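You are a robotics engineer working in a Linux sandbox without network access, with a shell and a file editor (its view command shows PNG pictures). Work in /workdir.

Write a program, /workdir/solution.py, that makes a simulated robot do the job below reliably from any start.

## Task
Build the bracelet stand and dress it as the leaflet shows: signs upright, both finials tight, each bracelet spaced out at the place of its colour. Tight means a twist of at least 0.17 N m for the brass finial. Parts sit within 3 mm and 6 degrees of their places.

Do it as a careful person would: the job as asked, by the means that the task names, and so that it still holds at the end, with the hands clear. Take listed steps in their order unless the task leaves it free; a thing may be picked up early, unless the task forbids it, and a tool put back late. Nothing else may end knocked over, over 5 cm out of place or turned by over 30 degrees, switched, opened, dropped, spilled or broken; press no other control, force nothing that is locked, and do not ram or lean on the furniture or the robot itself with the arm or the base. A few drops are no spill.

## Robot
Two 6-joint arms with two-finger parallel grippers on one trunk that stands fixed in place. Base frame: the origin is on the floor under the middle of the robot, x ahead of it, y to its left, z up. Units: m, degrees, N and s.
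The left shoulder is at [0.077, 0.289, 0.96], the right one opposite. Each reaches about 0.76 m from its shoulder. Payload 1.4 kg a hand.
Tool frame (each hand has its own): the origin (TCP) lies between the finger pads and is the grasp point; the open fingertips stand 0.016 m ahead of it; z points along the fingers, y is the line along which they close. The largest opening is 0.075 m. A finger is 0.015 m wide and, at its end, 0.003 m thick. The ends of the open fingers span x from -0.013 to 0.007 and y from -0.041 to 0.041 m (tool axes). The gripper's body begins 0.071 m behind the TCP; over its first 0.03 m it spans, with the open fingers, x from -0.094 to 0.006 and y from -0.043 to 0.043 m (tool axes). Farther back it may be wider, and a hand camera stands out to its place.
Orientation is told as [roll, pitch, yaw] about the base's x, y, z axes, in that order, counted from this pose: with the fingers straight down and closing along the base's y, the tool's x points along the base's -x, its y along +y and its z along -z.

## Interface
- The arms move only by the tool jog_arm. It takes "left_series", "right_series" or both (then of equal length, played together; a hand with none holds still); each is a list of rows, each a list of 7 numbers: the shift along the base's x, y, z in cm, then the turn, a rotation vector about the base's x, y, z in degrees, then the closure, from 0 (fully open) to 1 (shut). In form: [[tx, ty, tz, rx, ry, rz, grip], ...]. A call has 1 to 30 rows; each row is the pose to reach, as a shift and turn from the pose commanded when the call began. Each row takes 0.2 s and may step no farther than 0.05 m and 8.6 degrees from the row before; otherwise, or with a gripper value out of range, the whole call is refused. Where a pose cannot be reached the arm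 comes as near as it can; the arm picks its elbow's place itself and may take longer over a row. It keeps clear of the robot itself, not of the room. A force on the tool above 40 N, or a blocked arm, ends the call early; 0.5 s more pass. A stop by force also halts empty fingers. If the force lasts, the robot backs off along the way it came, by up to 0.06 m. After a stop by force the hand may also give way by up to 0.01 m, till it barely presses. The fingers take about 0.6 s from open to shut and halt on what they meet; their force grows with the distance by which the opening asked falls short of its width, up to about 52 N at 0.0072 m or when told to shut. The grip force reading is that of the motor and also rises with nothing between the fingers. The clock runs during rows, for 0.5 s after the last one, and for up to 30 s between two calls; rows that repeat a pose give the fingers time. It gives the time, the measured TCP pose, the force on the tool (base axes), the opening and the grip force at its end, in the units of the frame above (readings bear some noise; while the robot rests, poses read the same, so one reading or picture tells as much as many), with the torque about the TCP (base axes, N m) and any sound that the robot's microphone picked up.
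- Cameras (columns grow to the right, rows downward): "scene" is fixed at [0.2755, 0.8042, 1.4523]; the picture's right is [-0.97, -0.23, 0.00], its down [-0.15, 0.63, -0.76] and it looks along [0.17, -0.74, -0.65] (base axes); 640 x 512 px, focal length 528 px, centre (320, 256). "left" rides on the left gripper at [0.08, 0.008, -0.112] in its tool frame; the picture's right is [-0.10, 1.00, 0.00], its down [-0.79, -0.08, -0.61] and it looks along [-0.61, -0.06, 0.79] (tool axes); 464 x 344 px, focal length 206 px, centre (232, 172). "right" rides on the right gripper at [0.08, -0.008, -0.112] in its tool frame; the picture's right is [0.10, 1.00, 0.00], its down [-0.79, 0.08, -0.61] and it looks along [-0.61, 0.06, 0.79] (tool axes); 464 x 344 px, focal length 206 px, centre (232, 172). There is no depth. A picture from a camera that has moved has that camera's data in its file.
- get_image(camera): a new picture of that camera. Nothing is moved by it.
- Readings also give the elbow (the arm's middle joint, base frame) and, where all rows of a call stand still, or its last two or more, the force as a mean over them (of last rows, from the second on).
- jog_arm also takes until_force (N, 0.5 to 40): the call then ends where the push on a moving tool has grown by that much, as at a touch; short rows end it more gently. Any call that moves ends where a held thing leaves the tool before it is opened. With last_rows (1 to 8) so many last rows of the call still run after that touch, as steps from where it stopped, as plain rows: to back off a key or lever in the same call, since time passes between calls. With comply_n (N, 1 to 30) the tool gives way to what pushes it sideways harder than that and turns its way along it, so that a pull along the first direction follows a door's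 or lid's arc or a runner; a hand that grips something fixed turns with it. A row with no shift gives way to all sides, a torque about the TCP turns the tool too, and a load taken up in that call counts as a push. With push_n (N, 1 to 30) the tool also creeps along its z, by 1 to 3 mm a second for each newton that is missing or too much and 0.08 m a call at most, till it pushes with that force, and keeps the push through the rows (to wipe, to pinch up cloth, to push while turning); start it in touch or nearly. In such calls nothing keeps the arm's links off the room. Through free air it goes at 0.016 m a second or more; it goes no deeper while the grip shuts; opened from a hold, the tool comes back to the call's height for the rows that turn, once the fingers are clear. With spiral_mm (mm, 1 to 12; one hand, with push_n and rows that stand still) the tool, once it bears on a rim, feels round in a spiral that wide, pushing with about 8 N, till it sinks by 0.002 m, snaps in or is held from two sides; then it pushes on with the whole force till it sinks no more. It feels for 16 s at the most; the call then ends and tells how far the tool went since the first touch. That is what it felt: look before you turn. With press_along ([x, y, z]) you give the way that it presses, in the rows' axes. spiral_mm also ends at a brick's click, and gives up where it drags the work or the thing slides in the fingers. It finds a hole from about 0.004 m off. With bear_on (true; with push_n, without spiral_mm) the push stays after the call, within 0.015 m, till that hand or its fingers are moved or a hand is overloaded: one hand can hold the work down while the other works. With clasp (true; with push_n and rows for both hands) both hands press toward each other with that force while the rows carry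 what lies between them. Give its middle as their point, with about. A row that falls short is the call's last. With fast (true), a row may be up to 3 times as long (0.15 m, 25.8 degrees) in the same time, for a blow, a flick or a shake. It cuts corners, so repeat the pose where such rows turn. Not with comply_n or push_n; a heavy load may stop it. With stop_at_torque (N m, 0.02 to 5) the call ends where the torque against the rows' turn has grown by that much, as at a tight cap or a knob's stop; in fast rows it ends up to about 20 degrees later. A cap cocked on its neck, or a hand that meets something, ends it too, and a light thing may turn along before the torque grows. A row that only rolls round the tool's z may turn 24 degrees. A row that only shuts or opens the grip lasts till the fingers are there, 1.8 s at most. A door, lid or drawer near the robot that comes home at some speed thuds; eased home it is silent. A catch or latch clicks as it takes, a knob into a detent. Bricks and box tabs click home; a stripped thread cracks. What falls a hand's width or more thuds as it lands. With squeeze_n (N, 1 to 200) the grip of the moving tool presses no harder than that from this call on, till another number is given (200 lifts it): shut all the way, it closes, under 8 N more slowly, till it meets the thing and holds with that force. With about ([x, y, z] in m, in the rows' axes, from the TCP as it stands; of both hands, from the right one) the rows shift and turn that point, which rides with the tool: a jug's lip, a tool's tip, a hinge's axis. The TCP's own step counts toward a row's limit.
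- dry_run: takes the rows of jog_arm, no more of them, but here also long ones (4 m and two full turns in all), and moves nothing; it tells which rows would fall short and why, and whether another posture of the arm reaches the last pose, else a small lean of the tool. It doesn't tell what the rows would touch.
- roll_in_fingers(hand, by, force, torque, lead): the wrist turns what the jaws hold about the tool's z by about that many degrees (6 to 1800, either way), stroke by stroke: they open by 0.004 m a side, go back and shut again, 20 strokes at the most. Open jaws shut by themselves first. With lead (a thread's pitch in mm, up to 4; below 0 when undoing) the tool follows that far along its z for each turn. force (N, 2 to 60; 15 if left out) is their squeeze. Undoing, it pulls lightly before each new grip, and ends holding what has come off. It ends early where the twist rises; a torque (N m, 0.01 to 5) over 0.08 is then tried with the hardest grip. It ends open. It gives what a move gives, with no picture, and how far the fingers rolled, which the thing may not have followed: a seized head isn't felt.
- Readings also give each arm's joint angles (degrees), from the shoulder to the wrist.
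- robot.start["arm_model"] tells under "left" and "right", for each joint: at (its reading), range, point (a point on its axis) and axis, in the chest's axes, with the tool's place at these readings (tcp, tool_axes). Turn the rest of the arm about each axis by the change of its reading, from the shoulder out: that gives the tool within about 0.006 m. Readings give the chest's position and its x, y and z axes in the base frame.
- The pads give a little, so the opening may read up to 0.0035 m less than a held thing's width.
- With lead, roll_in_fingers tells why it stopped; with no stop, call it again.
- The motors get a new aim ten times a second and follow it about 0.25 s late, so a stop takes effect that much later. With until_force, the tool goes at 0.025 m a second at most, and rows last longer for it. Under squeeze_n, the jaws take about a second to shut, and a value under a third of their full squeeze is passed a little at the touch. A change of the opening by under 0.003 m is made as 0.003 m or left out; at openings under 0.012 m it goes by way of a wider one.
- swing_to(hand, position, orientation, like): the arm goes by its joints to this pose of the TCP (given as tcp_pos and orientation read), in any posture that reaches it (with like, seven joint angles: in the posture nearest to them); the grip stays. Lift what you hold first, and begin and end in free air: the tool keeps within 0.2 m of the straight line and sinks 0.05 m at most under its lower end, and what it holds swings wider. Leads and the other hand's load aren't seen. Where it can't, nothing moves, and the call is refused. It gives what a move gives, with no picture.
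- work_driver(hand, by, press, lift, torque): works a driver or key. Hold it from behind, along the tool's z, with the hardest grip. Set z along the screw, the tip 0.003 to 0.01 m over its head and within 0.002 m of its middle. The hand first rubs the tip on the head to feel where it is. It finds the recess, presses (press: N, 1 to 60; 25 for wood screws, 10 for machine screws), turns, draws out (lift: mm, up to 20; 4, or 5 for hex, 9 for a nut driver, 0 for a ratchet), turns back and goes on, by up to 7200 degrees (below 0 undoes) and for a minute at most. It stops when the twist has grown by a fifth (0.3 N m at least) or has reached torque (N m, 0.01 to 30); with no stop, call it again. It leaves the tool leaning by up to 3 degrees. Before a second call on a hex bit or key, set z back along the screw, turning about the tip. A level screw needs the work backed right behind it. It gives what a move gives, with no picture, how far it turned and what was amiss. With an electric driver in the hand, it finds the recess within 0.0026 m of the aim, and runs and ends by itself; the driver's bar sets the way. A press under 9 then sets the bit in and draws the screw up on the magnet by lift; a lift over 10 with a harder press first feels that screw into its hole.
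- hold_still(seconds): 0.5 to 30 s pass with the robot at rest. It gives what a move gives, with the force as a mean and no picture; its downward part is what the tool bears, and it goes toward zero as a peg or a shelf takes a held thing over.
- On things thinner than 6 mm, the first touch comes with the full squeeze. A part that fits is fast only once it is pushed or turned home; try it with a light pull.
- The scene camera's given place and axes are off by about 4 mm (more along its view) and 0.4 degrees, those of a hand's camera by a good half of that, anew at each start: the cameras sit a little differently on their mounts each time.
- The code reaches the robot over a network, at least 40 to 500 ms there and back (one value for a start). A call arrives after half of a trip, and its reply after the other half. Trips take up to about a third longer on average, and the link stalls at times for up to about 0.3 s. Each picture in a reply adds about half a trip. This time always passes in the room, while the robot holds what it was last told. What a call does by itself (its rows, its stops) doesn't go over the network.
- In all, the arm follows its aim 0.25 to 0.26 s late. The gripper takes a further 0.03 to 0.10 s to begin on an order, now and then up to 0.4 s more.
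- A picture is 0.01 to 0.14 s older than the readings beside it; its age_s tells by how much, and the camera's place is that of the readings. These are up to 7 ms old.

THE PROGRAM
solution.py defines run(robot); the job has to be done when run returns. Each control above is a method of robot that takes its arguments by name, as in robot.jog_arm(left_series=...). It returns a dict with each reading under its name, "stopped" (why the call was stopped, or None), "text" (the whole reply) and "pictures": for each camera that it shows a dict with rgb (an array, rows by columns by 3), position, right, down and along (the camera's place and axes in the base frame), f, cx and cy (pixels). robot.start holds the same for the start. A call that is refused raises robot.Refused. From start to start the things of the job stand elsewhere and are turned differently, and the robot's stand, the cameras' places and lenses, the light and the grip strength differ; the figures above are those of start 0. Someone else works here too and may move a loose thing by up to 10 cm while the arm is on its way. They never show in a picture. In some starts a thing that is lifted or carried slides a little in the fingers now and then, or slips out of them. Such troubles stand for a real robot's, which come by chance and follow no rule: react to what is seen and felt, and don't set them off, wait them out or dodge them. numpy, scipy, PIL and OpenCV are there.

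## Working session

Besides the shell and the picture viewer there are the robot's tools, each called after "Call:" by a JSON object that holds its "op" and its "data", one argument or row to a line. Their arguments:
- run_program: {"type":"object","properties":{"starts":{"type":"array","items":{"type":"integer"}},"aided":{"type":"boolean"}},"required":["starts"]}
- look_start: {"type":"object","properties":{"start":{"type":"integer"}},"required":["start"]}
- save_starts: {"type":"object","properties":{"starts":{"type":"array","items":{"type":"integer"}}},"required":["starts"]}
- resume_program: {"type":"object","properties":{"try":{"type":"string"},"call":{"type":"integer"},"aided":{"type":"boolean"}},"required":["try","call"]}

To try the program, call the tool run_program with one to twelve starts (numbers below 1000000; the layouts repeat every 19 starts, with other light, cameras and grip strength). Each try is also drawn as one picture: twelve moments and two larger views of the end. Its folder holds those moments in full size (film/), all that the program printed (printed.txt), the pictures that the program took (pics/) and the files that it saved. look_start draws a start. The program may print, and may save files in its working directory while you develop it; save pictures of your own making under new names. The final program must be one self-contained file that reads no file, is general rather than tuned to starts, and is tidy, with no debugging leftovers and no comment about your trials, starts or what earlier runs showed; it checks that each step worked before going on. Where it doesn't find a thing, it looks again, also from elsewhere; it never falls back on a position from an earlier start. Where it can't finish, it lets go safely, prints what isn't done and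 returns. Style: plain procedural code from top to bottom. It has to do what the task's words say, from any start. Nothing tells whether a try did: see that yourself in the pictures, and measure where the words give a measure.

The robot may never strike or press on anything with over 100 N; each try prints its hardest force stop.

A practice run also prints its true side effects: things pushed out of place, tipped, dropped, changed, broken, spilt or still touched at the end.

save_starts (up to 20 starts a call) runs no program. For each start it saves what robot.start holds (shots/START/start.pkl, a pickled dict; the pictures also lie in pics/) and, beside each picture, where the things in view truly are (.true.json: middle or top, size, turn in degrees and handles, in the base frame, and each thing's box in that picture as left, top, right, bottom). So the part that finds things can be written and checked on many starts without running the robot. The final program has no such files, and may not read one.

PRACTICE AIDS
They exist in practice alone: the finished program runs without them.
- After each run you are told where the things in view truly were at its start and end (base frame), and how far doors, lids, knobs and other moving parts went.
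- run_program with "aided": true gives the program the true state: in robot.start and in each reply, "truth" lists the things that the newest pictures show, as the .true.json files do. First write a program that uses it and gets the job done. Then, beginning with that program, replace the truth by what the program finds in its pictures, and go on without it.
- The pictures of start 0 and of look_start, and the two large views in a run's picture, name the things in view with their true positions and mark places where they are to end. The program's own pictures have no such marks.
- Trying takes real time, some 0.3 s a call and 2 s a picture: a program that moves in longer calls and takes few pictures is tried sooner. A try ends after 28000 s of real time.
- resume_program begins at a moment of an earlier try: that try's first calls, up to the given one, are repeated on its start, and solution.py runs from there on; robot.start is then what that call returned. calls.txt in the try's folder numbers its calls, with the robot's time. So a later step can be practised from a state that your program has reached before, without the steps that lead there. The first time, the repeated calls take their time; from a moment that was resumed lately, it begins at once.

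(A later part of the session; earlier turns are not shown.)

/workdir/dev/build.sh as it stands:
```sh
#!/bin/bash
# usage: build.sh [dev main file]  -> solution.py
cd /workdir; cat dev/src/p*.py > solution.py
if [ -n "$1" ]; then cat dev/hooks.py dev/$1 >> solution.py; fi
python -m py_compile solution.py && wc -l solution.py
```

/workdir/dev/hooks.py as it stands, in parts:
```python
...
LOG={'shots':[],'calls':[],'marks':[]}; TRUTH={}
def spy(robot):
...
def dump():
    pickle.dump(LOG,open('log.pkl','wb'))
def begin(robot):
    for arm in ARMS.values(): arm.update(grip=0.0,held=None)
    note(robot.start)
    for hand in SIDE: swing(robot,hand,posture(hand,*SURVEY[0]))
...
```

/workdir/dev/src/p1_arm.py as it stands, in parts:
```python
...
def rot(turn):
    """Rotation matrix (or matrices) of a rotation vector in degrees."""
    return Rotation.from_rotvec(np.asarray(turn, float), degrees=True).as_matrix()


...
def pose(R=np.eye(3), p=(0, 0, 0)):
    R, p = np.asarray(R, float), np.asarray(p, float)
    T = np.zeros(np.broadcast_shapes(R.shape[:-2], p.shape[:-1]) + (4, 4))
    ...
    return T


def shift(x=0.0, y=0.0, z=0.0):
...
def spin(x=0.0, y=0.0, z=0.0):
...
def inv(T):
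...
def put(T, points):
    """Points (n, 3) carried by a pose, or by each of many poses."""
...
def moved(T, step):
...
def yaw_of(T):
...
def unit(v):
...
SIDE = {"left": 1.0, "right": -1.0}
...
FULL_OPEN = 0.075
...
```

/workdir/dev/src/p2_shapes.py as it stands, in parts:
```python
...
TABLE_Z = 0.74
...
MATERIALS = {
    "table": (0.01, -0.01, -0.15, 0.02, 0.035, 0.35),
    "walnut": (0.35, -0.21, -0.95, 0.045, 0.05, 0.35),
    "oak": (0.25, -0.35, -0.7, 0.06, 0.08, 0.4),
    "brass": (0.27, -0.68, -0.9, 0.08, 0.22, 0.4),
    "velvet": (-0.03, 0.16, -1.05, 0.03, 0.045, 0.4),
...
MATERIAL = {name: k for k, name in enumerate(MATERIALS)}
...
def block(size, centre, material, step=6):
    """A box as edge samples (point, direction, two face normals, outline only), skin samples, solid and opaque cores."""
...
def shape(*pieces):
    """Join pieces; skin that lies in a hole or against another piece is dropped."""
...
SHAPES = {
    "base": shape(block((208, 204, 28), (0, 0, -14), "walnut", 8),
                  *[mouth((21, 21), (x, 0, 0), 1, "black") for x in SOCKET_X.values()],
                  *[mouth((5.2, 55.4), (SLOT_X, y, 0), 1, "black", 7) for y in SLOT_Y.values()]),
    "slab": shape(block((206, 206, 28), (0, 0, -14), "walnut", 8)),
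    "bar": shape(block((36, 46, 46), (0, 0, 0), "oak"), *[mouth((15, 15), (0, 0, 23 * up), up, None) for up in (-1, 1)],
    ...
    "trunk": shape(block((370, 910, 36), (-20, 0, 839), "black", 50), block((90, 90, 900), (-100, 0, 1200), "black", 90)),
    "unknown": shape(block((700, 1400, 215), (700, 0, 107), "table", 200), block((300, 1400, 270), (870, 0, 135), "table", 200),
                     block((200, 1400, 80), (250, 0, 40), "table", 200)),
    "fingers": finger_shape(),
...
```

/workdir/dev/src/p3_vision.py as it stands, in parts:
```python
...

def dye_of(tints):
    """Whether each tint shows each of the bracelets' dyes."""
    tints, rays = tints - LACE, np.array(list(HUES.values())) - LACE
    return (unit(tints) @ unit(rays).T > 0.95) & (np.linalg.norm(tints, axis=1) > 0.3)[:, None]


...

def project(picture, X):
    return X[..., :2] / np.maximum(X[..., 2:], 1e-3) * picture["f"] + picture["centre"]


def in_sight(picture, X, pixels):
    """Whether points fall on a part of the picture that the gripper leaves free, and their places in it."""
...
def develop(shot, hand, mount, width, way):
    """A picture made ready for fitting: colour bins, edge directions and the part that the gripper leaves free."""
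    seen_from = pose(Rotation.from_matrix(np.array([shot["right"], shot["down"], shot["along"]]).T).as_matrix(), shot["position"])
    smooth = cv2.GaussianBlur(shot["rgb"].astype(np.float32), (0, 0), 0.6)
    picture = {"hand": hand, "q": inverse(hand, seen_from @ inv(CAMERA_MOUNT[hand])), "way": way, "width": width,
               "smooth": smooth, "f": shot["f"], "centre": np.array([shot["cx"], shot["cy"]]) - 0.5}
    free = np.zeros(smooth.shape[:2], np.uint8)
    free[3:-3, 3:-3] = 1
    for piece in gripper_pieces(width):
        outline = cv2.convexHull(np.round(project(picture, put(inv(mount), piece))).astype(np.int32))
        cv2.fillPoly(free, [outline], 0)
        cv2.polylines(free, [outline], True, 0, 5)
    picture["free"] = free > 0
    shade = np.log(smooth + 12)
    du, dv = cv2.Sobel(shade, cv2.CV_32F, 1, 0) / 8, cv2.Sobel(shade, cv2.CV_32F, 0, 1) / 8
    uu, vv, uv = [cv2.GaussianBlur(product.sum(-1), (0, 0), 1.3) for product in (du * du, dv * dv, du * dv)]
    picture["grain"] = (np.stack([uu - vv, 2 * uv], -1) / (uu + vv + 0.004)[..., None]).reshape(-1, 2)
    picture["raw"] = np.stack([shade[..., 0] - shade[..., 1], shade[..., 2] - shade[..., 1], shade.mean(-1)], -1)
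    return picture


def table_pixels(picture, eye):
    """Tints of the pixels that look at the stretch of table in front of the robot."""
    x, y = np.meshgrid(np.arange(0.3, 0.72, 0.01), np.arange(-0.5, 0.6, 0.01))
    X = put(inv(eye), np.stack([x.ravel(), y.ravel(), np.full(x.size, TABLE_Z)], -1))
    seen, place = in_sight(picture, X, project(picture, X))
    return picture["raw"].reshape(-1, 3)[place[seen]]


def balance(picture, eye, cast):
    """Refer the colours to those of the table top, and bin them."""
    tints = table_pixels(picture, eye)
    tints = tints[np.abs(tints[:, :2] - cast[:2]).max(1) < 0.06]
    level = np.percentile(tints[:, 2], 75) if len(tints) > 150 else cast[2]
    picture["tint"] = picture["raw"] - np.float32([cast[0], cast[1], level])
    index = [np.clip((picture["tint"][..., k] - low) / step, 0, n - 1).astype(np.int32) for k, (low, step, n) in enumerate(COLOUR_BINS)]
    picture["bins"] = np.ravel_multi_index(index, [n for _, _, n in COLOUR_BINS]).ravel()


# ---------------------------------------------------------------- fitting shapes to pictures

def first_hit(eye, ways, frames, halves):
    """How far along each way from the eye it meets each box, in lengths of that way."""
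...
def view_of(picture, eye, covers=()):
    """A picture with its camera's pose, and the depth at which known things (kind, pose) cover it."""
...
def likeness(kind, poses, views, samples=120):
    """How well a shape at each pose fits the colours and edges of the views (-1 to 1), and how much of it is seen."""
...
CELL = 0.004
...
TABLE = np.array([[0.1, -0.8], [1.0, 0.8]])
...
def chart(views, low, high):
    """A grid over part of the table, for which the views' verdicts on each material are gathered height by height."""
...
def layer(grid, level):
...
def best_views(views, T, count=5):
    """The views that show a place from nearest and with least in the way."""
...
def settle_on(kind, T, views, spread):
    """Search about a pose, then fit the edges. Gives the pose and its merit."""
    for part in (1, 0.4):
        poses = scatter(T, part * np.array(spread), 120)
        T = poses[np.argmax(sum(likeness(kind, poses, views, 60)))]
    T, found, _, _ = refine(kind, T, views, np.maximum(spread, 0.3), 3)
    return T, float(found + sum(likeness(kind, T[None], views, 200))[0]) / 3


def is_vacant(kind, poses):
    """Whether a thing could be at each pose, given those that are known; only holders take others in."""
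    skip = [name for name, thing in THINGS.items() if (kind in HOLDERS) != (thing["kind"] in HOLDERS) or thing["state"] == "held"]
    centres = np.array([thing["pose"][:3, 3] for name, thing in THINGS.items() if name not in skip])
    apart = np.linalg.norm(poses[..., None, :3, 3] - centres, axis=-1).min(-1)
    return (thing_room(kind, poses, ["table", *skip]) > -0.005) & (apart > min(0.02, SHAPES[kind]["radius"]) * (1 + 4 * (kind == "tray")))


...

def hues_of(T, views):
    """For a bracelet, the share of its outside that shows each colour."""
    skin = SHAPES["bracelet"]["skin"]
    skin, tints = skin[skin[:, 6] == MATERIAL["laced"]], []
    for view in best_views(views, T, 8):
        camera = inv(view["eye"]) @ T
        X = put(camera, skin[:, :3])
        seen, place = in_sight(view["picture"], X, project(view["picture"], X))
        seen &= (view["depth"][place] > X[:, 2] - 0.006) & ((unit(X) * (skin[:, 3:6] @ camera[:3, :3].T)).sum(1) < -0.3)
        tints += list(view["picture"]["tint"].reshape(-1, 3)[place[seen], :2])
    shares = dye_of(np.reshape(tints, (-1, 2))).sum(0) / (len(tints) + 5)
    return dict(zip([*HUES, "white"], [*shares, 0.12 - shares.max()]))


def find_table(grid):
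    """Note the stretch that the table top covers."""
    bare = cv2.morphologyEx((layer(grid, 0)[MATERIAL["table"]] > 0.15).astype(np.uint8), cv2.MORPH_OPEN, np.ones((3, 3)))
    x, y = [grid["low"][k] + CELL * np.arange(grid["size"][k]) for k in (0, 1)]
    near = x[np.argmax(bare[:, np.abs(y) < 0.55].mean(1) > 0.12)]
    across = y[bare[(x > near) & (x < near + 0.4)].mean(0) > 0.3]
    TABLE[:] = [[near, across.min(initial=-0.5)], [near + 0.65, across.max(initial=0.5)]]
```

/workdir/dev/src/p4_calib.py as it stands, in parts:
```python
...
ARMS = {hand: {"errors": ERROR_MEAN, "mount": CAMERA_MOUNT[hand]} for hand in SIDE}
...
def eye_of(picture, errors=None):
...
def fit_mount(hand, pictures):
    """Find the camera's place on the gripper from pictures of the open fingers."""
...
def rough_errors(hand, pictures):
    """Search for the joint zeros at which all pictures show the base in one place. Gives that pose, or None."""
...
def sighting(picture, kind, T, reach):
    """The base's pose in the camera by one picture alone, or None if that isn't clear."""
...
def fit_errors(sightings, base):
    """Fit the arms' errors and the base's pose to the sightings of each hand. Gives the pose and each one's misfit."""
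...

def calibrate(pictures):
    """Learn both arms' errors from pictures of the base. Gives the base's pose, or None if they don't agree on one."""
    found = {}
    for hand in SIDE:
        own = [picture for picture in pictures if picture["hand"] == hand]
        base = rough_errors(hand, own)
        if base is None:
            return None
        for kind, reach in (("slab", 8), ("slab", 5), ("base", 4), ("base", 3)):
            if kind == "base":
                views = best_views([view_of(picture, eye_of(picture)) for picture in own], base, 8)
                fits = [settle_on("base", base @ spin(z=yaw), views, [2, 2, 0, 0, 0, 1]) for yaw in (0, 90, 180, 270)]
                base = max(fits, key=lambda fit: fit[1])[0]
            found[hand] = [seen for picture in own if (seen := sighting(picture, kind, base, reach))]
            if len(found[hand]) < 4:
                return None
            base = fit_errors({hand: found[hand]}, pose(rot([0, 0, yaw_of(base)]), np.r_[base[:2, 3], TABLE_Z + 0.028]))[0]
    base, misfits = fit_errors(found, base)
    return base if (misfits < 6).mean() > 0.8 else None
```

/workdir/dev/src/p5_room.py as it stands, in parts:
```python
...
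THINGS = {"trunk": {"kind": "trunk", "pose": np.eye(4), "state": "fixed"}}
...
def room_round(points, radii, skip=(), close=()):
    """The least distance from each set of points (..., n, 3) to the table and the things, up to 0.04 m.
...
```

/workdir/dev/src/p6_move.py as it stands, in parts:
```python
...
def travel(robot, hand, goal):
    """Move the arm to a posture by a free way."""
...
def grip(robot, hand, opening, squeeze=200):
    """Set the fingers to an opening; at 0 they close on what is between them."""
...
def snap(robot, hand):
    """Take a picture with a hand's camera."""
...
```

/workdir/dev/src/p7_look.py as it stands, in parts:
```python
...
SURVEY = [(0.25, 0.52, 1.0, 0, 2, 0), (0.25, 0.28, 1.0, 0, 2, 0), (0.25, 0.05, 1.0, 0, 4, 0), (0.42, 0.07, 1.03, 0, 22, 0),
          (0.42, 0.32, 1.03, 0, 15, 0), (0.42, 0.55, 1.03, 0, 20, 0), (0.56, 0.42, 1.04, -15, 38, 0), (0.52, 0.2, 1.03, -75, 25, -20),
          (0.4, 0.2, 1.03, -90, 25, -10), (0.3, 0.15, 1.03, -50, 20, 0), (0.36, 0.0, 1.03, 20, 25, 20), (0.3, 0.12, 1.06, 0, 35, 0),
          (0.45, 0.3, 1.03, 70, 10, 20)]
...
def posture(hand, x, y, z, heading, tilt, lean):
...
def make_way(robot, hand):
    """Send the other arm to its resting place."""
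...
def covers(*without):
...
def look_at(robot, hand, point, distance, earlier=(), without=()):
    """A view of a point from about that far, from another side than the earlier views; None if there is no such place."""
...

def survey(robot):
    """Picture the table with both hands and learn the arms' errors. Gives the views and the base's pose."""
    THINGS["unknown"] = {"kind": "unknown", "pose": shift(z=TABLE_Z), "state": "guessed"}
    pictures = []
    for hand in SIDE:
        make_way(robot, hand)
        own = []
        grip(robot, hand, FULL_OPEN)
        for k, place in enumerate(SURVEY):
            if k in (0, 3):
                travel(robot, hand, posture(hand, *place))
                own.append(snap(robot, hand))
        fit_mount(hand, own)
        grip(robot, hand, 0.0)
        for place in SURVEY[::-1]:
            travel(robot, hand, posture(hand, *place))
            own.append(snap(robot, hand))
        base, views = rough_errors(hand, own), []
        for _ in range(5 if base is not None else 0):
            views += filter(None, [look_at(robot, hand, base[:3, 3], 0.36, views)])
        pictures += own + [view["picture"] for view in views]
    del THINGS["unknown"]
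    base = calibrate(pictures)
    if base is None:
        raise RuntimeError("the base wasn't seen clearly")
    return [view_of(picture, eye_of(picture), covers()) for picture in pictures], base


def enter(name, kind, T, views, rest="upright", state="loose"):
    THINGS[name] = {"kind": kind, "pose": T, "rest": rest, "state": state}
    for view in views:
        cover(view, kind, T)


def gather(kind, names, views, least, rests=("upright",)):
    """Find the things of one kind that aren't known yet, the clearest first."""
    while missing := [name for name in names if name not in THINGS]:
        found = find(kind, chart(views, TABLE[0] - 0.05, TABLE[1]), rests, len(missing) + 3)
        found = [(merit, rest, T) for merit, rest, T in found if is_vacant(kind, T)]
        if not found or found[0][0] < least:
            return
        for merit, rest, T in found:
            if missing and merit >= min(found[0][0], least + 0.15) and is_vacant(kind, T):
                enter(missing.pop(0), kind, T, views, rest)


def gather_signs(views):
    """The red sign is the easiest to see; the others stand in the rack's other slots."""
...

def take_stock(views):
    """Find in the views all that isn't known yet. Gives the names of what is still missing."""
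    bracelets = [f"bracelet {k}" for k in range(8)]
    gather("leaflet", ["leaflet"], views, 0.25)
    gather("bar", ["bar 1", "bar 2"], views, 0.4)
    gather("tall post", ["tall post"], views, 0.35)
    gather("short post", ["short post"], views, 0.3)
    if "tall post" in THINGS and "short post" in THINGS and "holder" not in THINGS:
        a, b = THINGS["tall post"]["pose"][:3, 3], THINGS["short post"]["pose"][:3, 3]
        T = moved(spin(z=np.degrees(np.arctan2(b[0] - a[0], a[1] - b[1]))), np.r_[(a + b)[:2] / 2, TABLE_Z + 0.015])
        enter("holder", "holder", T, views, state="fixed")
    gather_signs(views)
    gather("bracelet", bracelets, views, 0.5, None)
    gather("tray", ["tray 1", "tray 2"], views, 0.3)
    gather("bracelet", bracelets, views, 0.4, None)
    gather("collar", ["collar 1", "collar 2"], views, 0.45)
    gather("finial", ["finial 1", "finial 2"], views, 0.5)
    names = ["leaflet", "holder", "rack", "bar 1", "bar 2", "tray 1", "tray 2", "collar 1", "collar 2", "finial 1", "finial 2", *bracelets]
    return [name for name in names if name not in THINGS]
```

```bash
cd /workdir/dev && python - <<'E'
p='src/p3_vision.py'; s=open(p).read()
s=s.replace('''    picture["raw"] = np.stack([shade[..., 0] - shade[..., 1], shade[..., 2] - shade[..., 1], shade.mean(-1)], -1)
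''','''    picture["tint"] = np.float16([shade[..., 0] - shade[..., 1], shade[..., 2] - shade[..., 1], shade.mean(-1)]).reshape(3, -1).T
''')
s=s.replace('''return picture["raw"].reshape(-1, 3)[place[seen]]''','''return picture["tint"][place[seen]].astype(float)''')
a=s.index('    picture["tint"] = picture["raw"]'); b=s.index('\n\n# ---------------------------------------------------------------- fitting')
s=s[:a]+'''    tints = (picture["tint"] - np.float32([cast[0], cast[1], level])).T
    index = [np.clip((tint - low) / step, 0, n - 1).astype(int) for tint, (low, step, n) in zip(tints, COLOUR_BINS)]
    picture["bins"] = np.ravel_multi_index(index, [n for _, _, n in COLOUR_BINS]).astype(np.int32)
'''+s[b:]
a=s.index('def dye_of'); b=s.index('def project(')
s=s[:a]+'''def colour_tables():
    """For each colour bin: how much likelier each material is than the background, and which dye it shows."""
    bins = np.stack(np.meshgrid(*[low + (np.arange(n) + 0.5) * step for low, step, n in COLOUR_BINS], indexing="ij"), -1)
    bins, model = bins.reshape(-1, 1, 3), np.array(list(MATERIALS.values()))
    spread = np.sqrt(model[:, 3:] ** 2 + (np.array([0.015, 0.02, 0]) * (0.7 - np.minimum(bins[..., 2:], 0))) ** 2)
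    likely = np.exp(-0.5 * (((bins - model[:, :3]) / spread) ** 2).sum(-1)) / spread.prod(-1) + 1
    verdicts = np.clip(np.log(2 * likely / (likely.mean(1) + likely[:, 0])[:, None]) / 1.5, -1, 1)
    walnut, oak, paper, laced = [verdicts[:, MATERIAL[name]] for name in ("walnut", "oak", "paper", "laced")]
    tints, rays = bins[:, 0, :2] - LACE, np.array(list(HUES.values())) - LACE
    dyes = (unit(tints) @ unit(rays).T > 0.95) & ((np.linalg.norm(tints, axis=1) > 0.3) & (np.maximum(walnut, oak) < 0.3))[:, None]
    laced[:] = np.max([2 * dyes.any(1) - 1, laced, 0.5 * paper], 0)
    return verdicts.astype(np.float32), dyes


LACE = (0.12, -0.17)
HUES = {"teal": (-1.0, 0.08), "blue": (-0.4, 0.6), "purple": (0.43, 0.55), "red": (0.85, -0.02),
        "orange": (0.75, -0.52), "yellow": (0.22, -1.1), "green": (-0.6, -0.6)}
COLOUR_BINS = [(-1.0, 0.025, 104), (-1.5, 0.03, 84), (-3.0, 0.25, 14)]
COLOUR_TABLE, DYE_TABLE = colour_tables()


'''+s[b:]
a=s.index('def hues_of'); b=s.index('def find_table')
s=s[:a]+'''def hues_of(T, views):
    """For a bracelet, the share of its outside that shows each colour; white is the lack of any."""
    skin, dyes = SHAPES["bracelet"]["skin"], [np.zeros((20, len(HUES)))]
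    skin = skin[skin[:, 6] == MATERIAL["laced"]]
    for view in best_views(views, T, 8):
        camera = inv(view["eye"]) @ T
        X = put(camera, skin[:, :3])
        seen, place = in_sight(view["picture"], X, project(view["picture"], X))
        seen &= (view["depth"][place] > X[:, 2] - 0.006) & ((unit(X) * (skin[:, 3:6] @ camera[:3, :3].T)).sum(1) < -0.2)
        dyes.append(DYE_TABLE[view["picture"]["bins"][place[seen]]])
    shares = np.sqrt(np.vstack(dyes).mean(0))
    return dict(zip([*HUES, "white"], [*shares, 0.45 - shares.max()]))


'''+s[b:]
s=s.replace('''    return T, float(found + sum(likeness(kind, T[None], views, 200))[0]) / 3''','''    colour, edge = likeness(kind, T[None], views, 200)
    return T, float(found + colour[0] + 2 * edge[0]) / 4''')
s+='''

def odd_spots(views):
    """Places on the table where something lies that isn't known, the largest first."""
    grid = chart(views, TABLE[0] + 0.008, TABLE[1] - 0.02)
    odd = cv2.morphologyEx((layer(grid, 0)[MATERIAL["table"]] < -0.1).astype(np.uint8), cv2.MORPH_OPEN, np.ones((2, 2)))
    _, _, sizes, centres = cv2.connectedComponentsWithStats(cv2.dilate(odd, np.ones((3, 3))))
    spots = np.c_[grid["low"] + CELL * centres[:, ::-1], np.full(len(centres), TABLE_Z + 0.02)][1:][np.argsort(-sizes[1:, 4])]
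    return spots[room_round(spots[:, None], 0.0, ["table", "unknown"]) > 0.002]
'''
open(p,'w').write(s)

p='src/p4_calib.py'; s=open(p).read()
a=s.index('def calibrate(')
s=s[:a]+'''def calibrate(pictures, base, rounds=(("base", 5), ("base", 3))):
    """Improve the errors of the arms that took these pictures. Gives the base's pose, or None if they don't agree on one."""
    for kind, reach in rounds:
        found = {}
        for picture in pictures:
            found.setdefault(picture["hand"], []).extend(filter(None, [sighting(picture, kind, base, reach)]))
        if min(map(len, found.values())) < 4:
            return None
        base, misfits = fit_errors(found, pose(rot([0, 0, yaw_of(base)]), np.r_[base[:2, 3], TABLE_Z + 0.028]))
    return base if np.median(misfits) < 5 else None


def first_calibration(hand, pictures):
    """The same for an arm of which nothing is known yet."""
    base = rough_errors(hand, pictures)
    if base is None or (base := calibrate(pictures, base, (("slab", 8), ("slab", 5)))) is None:
        return None
    views = best_views([view_of(picture, eye_of(picture)) for picture in pictures], base, 8)
    fits = [settle_on("base", base @ spin(z=yaw), views, [2, 2, 0, 0, 0, 1]) for yaw in (0, 90, 180, 270)]
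    return calibrate(pictures, max(fits, key=lambda fit: fit[1])[0])
'''
open(p,'w').write(s)

p='src/p2_shapes.py'; s=open(p).read()
s=s.replace('''    "unknown": shape(block((700, 1400, 215), (700, 0, 107), "table", 200), block((300, 1400, 270), (870, 0, 135), "table", 200),
                     block((200, 1400, 80), (250, 0, 40), "table", 200)),''','''    "low clutter": shape(block((900, 1600, 75), (600, 0, 37), "table", 400)),
    "high clutter": shape(block((900, 1600, 75), (600, 0, 37), "table", 400), block((700, 1600, 215), (720, 0, 107), "table", 400),
                          block((300, 1600, 270), (870, 0, 135), "table", 400)),''')
open(p,'w').write(s)

p='src/p7_look.py'; s=open(p).read()
a=s.index('def survey('); b=s.index('def enter(')
s=s[:a]+'''def circle(robot, hand, point, distance, count, without=()):
    """Views of a point from several sides."""
    views = []
    for _ in range(count):
        views += filter(None, [look_at(robot, hand, point, distance, views, without)])
    return views


def nearer_hand(point):
    return "left" if point[1] > 0 else "right"


def survey(robot, hand):
    """Picture the table from high up with one hand and learn its arm's errors. Gives the pictures and the base's pose."""
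    make_way(robot, hand)
    grip(robot, hand, FULL_OPEN)
    pictures = []
    for place in SURVEY[::5]:
        travel(robot, hand, posture(hand, *place))
        pictures.append(snap(robot, hand))
    fit_mount(hand, pictures)
    grip(robot, hand, 0.0)
    for place in SURVEY[::-1]:
        travel(robot, hand, posture(hand, *place))
        pictures.append(snap(robot, hand))
    base = rough_errors(hand, pictures)
    if base is not None:
        pictures += [view["picture"] for view in circle(robot, hand, base[:3, 3], 0.41, 4)]
        base = first_calibration(hand, pictures)
    if base is None:
        raise RuntimeError(f"the {hand} camera didn't show the base clearly")
    return pictures, base


'''+s[b:]
s=s.replace('''len(missing) + 3)
''','''30 if kind == "bracelet" else 6)
''')
a=s.index('def take_stock(')
s=s[:a]+'''def gather_tall(views):
    gather("leaflet", ["leaflet"], views, 0.25)
    gather("bar", ["bar 1", "bar 2"], views, 0.4)
    gather("tall post", ["tall post"], views, 0.35)
    gather("short post", ["short post"], views, 0.3)
    if "tall post" in THINGS and "short post" in THINGS and "holder" not in THINGS:
        a, b = THINGS["tall post"]["pose"][:3, 3], THINGS["short post"]["pose"][:3, 3]
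        T = moved(spin(z=np.degrees(np.arctan2(b[0] - a[0], a[1] - b[1]))), np.r_[(a + b)[:2] / 2, TABLE_Z + 0.015])
        enter("holder", "holder", T, views, state="fixed")
        THINGS["unknown"]["kind"] = "low clutter" if "leaflet" in THINGS else "high clutter"


def take_stock(views):
    """Find in the views all that isn't known yet. Gives the names of what is still missing."""
    bracelets = [f"bracelet {k}" for k in range(8)]
    gather_tall(views)
    gather_signs(views)
    gather("bracelet", bracelets, views, 0.5, None)
    gather("tray", ["tray 1", "tray 2"], views, 0.3)
    gather("collar", ["collar 1", "collar 2"], views, 0.45)
    gather("bracelet", bracelets, views, 0.42, None)
    gather("finial", ["finial 1", "finial 2"], views, 0.5)
    names = ["leaflet", "holder", "rack", "bar 1", "bar 2", "tray 1", "tray 2", "collar 1", "collar 2", "finial 1", "finial 2"]
    return [name for name in names + bracelets if name not in THINGS]


def start_afresh(pictures, base):
    """Forget all but the table and the base. Gives the pictures' views."""
    for name in list(THINGS)[1:]:
        del THINGS[name]
    THINGS["unknown"] = {"kind": "high clutter", "pose": shift(z=TABLE_Z), "state": "guessed"}
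    views = [view_of(picture, eye_of(picture), covers()) for picture in pictures]
    if views:
        find_table(chart(views, (0.1, -0.8), (1.0, 0.8)))
        enter("base", "base", base, views)
    return views


def name_bracelets(views):
    """Give each bracelet the name of its colour."""
    rings = [THINGS.pop(f"bracelet {k}") for k in range(8)]
    shares = [hues_of(ring["pose"], views) for ring in rings]
    for k, colour in zip(*linear_sum_assignment([list(share.values()) for share in shares], maximize=True)):
        THINGS[list(shares[k])[colour] + " bracelet"] = rings[k]


def look_round(robot):
    """Learn the arms' errors and where everything is: first from high up, then from nearer."""
    start_afresh([], None)
    pictures = survey(robot, "left")[0]
    more, base = survey(robot, "right")
    pictures += more
    if (base := calibrate(pictures, base, (("base", 14), ("base", 5)))) is not None:
        gather_tall(start_afresh(pictures, base))
        for hand in ("right", "left"):
            spots = [[TABLE[0, 0] + x, SIDE[hand] * y, TABLE_Z] for x, y in ((0.1, 0.2), (0.1, 0.33), (0.1, 0.46), (0.36, 0.45), (0.42, 0.27))]
            views = circle(robot, hand, base[:3, 3], 0.23, 6, ["base"]) + [look_at(robot, hand, np.array(spot), 0.27) for spot in spots]
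            pictures += [view["picture"] for view in views if view]
        base = calibrate(pictures, base)
    if base is None:
        raise RuntimeError("the pictures don't agree on where the base is")
    views, visited = start_afresh(pictures, base), [np.zeros(3)]
    for _ in range(4):
        if not (missing := take_stock(views)):
            del THINGS["unknown"]
            name_bracelets(views)
            return views
        for spot in [spot for spot in odd_spots(views) if np.linalg.norm(spot - visited, axis=1).min() > 0.04][:3]:
            visited.append(spot)
            views += circle(robot, nearer_hand(spot), spot, 0.24, 3)
    raise RuntimeError("not found: " + ", ".join(missing))
'''
open(p,'w').write(s)
p='src/p3_vision.py'; s=open(p).read()
s=s.replace('''or thing["state"] == "held"]
    centres''','''or thing["state"] in ("held", "guessed")]
    centres''')
open(p,'w').write(s)
E
cat > ex8.py <<'E'
def run(robot):
    robot=spy(robot)
    try:
        begin(robot); V=look_round(robot)
        LOG['world']=({n:dict(t) for n,t in THINGS.items()},TABLE.copy(),{h:dict(ARMS[h]) for h in SIDE}); print(len(V),'views')
    except Exception: traceback.print_exc(limit=-2)
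    dump()
E
./build.sh ex8.py
```

```text
1258 solution.py
```

Call:
{"op": "run_program", "data": {
  "starts": [9,2],
  "aided": true
}}

```text
start 9: the program ran to its end; ended at 216 s after 94 calls; force stops 0; side effects: none; picture: runs/015_start9/film.png
truly, at the start (base frame, m): weighted stand base middle [0.321, 0.006, 0.754], turned -24.0 degrees; short oak post middle [0.455, 0.2, 0.809], turned -90.0 degrees; square brass collar middle [0.538, 0.313, 0.744], turned -162.0 degrees; velvet bar middle [0.371, 0.417, 0.763], turned -109.0 degrees; tall oak post middle [0.455, 0.26, 0.852], turned -90.0 degrees; square brass collar middle [0.345, 0.211, 0.744], turned 115.0 degrees; velvet bar middle [0.54, -0.187, 0.763], turned 91.0 degrees; sign plate middle [0.46, -0.245, 0.773], turned -90.0 degrees; sign plate middle [0.5, -0.245, 0.773], turned -90.0 degrees; sign plate middle [0.42, -0.245, 0.773], turned -90.0 degrees; wide laced bracelet middle [0.295, -0.277, 0.778], turned -89.0 degrees; wide laced bracelet middle [0.207, 0.22, 0.778], turned -94.0 degrees; wide laced bracelet middle [0.214, 0.316, 0.778], turned -94.0 degrees; wide laced bracelet middle [0.203, -0.281, 0.772], turned -21.0 degrees; wide laced bracelet middle [0.211, 0.268, 0.778], turned -94.0 degrees; wide laced bracelet middle [0.239, 0.474, 0.75], turned 7.0 degrees
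truly, at the end (base frame, m): weighted stand base middle [0.321, 0.006, 0.754], turned -24.0 degrees; short oak post middle [0.455, 0.2, 0.809], turned -90.0 degrees; square brass collar middle [0.538, 0.313, 0.744], turned -162.0 degrees; velvet bar middle [0.371, 0.417, 0.763], turned -109.0 degrees; tall oak post middle [0.455, 0.26, 0.852], turned -90.0 degrees; square brass collar middle [0.345, 0.211, 0.744], turned 115.0 degrees; velvet bar middle [0.54, -0.187, 0.763], turned 91.0 degrees; sign plate middle [0.46, -0.245, 0.773], turned -90.0 degrees; sign plate middle [0.5, -0.245, 0.773], turned -90.0 degrees; sign plate middle [0.42, -0.245, 0.773], turned -90.0 degrees; wide laced bracelet middle [0.295, -0.277, 0.778], turned -89.0 degrees; wide laced bracelet middle [0.207, 0.22, 0.778], turned -94.0 degrees; wide laced bracelet middle [0.214, 0.316, 0.778], turned -94.0 degrees; wide laced bracelet middle [0.203, -0.281, 0.772], turned -21.0 degrees; wide laced bracelet middle [0.211, 0.268, 0.778], turned -94.0 degrees; wide laced bracelet middle [0.239, 0.474, 0.75], turned 7.0 degrees
Traceback (most recent call last):
  File "solution.py", line 1255, in run
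    begin(robot); V=look_round(robot)
                    ~~~~~~~~~~^^^^^^^
  File "solution.py", line 1215, in look_round
    raise RuntimeError("the pictures don't agree on where the base is")
RuntimeError: the pictures don't agree on where the base is

start 2: the program ran to its end; ended at 511 s after 178 calls; force stops 0; side effects: none; picture: runs/015_start2/film.png
truly, at the start (base frame, m): weighted stand base middle [0.457, -0.031, 0.754], turned 83.0 degrees; short oak post middle [0.505, 0.2, 0.809], turned -90.0 degrees; square brass collar middle [0.694, 0.235, 0.744], turned -108.0 degrees; velvet bar middle [0.627, 0.359, 0.763], turned -171.0 degrees; tall oak post middle [0.505, 0.26, 0.852], turned -90.0 degrees; square brass collar middle [0.547, 0.467, 0.744], turned -67.0 degrees; velvet bar middle [0.402, -0.306, 0.763], turned -90.0 degrees; sign plate middle [0.51, -0.245, 0.773], turned -90.0 degrees; sign plate middle [0.55, -0.245, 0.773], turned -90.0 degrees; sign plate middle [0.47, -0.245, 0.773], turned -90.0 degrees; wide laced bracelet middle [0.346, -0.324, 0.772], turned 0.0 degrees; wide laced bracelet middle [0.337, 0.153, 0.75], turned -175.0 degrees; wide laced bracelet middle [0.377, 0.34, 0.778], turned -86.0 degrees; wide laced bracelet middle [0.26, -0.148, 0.75], turned 33.0 degrees; wide laced bracelet middle [0.242, 0.155, 0.75], turned 82.0 degrees; wide laced bracelet middle [0.24, 0.404, 0.75], turned 161.0 degrees
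truly, at the end (base frame, m): weighted stand base middle [0.457, -0.031, 0.754], turned 83.0 degrees; short oak post middle [0.505, 0.2, 0.809], turned -90.0 degrees; square brass collar middle [0.694, 0.235, 0.744], turned -108.0 degrees; velvet bar middle [0.627, 0.359, 0.763], turned -171.0 degrees; tall oak post middle [0.505, 0.26, 0.852], turned -90.0 degrees; square brass collar middle [0.547, 0.467, 0.744], turned -67.0 degrees; velvet bar middle [0.402, -0.306, 0.763], turned -90.0 degrees; sign plate middle [0.51, -0.245, 0.773], turned -90.0 degrees; sign plate middle [0.55, -0.245, 0.773], turned -90.0 degrees; sign plate middle [0.47, -0.245, 0.773], turned -90.0 degrees; wide laced bracelet middle [0.346, -0.324, 0.772], turned 0.0 degrees; wide laced bracelet middle [0.337, 0.153, 0.75], turned -175.0 degrees; wide laced bracelet middle [0.377, 0.34, 0.778], turned -86.0 degrees; wide laced bracelet middle [0.26, -0.148, 0.75], turned 33.0 degrees; wide laced bracelet middle [0.242, 0.155, 0.75], turned 82.0 degrees; wide laced bracelet middle [0.24, 0.404, 0.75], turned 161.0 degrees
Traceback (most recent call last):
  File "solution.py", line 1255, in run
    begin(robot); V=look_round(robot)
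                    ~~~~~~~~~~^^^^^^^
  File "solution.py", line 1225, in look_round
    raise RuntimeError("not found: " + ", ".join(missing))
RuntimeError: not found: holder
```

```bash
cd /workdir; ls; ls dev dev/src; wc -l dev/src/*; cat dev/build.sh; cat dev/hooks.py
```

```text
__pycache__
dev
lst.py
pics
runs
shots
solution.py
start0
dev:
an2.py
an3.py
an4.py
an5.py
an6.py
build.sh
cal1.py
cal2.py
cal3.py
cal4.py
colours.py
dbg1.py
det1.py
det2.py
dims.py
ex1.py
ex2.py
ex4.py
ex5.py
ex6.py
ex7.py
ex8.py
exhead.py
exhead2.py
exhead3.py
fingers.py
fr.py
hooks.py
kin.py
lay.py
leaf.py
leaf2.py
leaf3.py
lib.py
look1.py
look2.py
rc.py
src
tr.py
util.py
v1.py

dev/src:
p0_head.py
p1_arm.py
p2_shapes.py
p3_vision.py
p4_calib.py
p5_room.py
p6_move.py
p7_look.py
    5 dev/src/p0_head.py
  149 dev/src/p1_arm.py
  181 dev/src/p2_shapes.py
  347 dev/src/p3_vision.py
  139 dev/src/p4_calib.py
  106 dev/src/p5_room.py
  109 dev/src/p6_move.py
  189 dev/src/p7_look.py
 1225 total
#!/bin/bash
# usage: build.sh [dev main file]  -> solution.py
cd /workdir; cat dev/src/p*.py > solution.py
if [ -n "$1" ]; then cat dev/hooks.py dev/$1 >> solution.py; fi
python -m py_compile solution.py && wc -l solution.py

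# ---- dev hooks
import pickle,time as _time,traceback
np.set_printoptions(precision=2,suppress=True,linewidth=200)
LOG={'shots':[],'calls':[],'marks':[]}; TRUTH={}
def spy(robot):
    class Spy:
        Refused=robot.Refused; start=robot.start
        def get_image(self,camera):
            r=robot.get_image(camera=camera); p=dict(r['pictures'][camera]); p['cam']=camera
            if camera in ARMS:
                a=ARMS[camera]; p.update(w=a['width'],way=np.copy(a['way']),held=a.get('held'),hold=a.get('hold'),things={n:dict(t) for n,t in THINGS.items()},arm={k:a[k] for k in('errors','mount','cast') if k in a})
            p['truth']=r.get('truth'); p['call']=len(LOG['calls']); TRUTH['now']=r.get('truth'); LOG['shots'].append(p); LOG['calls'].append(('pic',camera)); return r
        def __getattr__(self,n):
            def f(**k):
                r=getattr(robot,n)(**k); LOG['calls'].append((n,{a:b for a,b in k.items() if 'series' not in a},{a:b for a,b in r.items() if a not in('pictures','truth')})); TRUTH['reply']=r; return r
            return f
    return Spy()
def dump():
    pickle.dump(LOG,open('log.pkl','wb'))
def begin(robot):
    for arm in ARMS.values(): arm.update(grip=0.0,held=None)
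    note(robot.start)
    for hand in SIDE: swing(robot,hand,posture(hand,*SURVEY[0]))
def err(hand,T):
    D=tool_of(hand); return np.r_[(D-T)[:3,3]*1000,turn_of(D@inv(T))]
```

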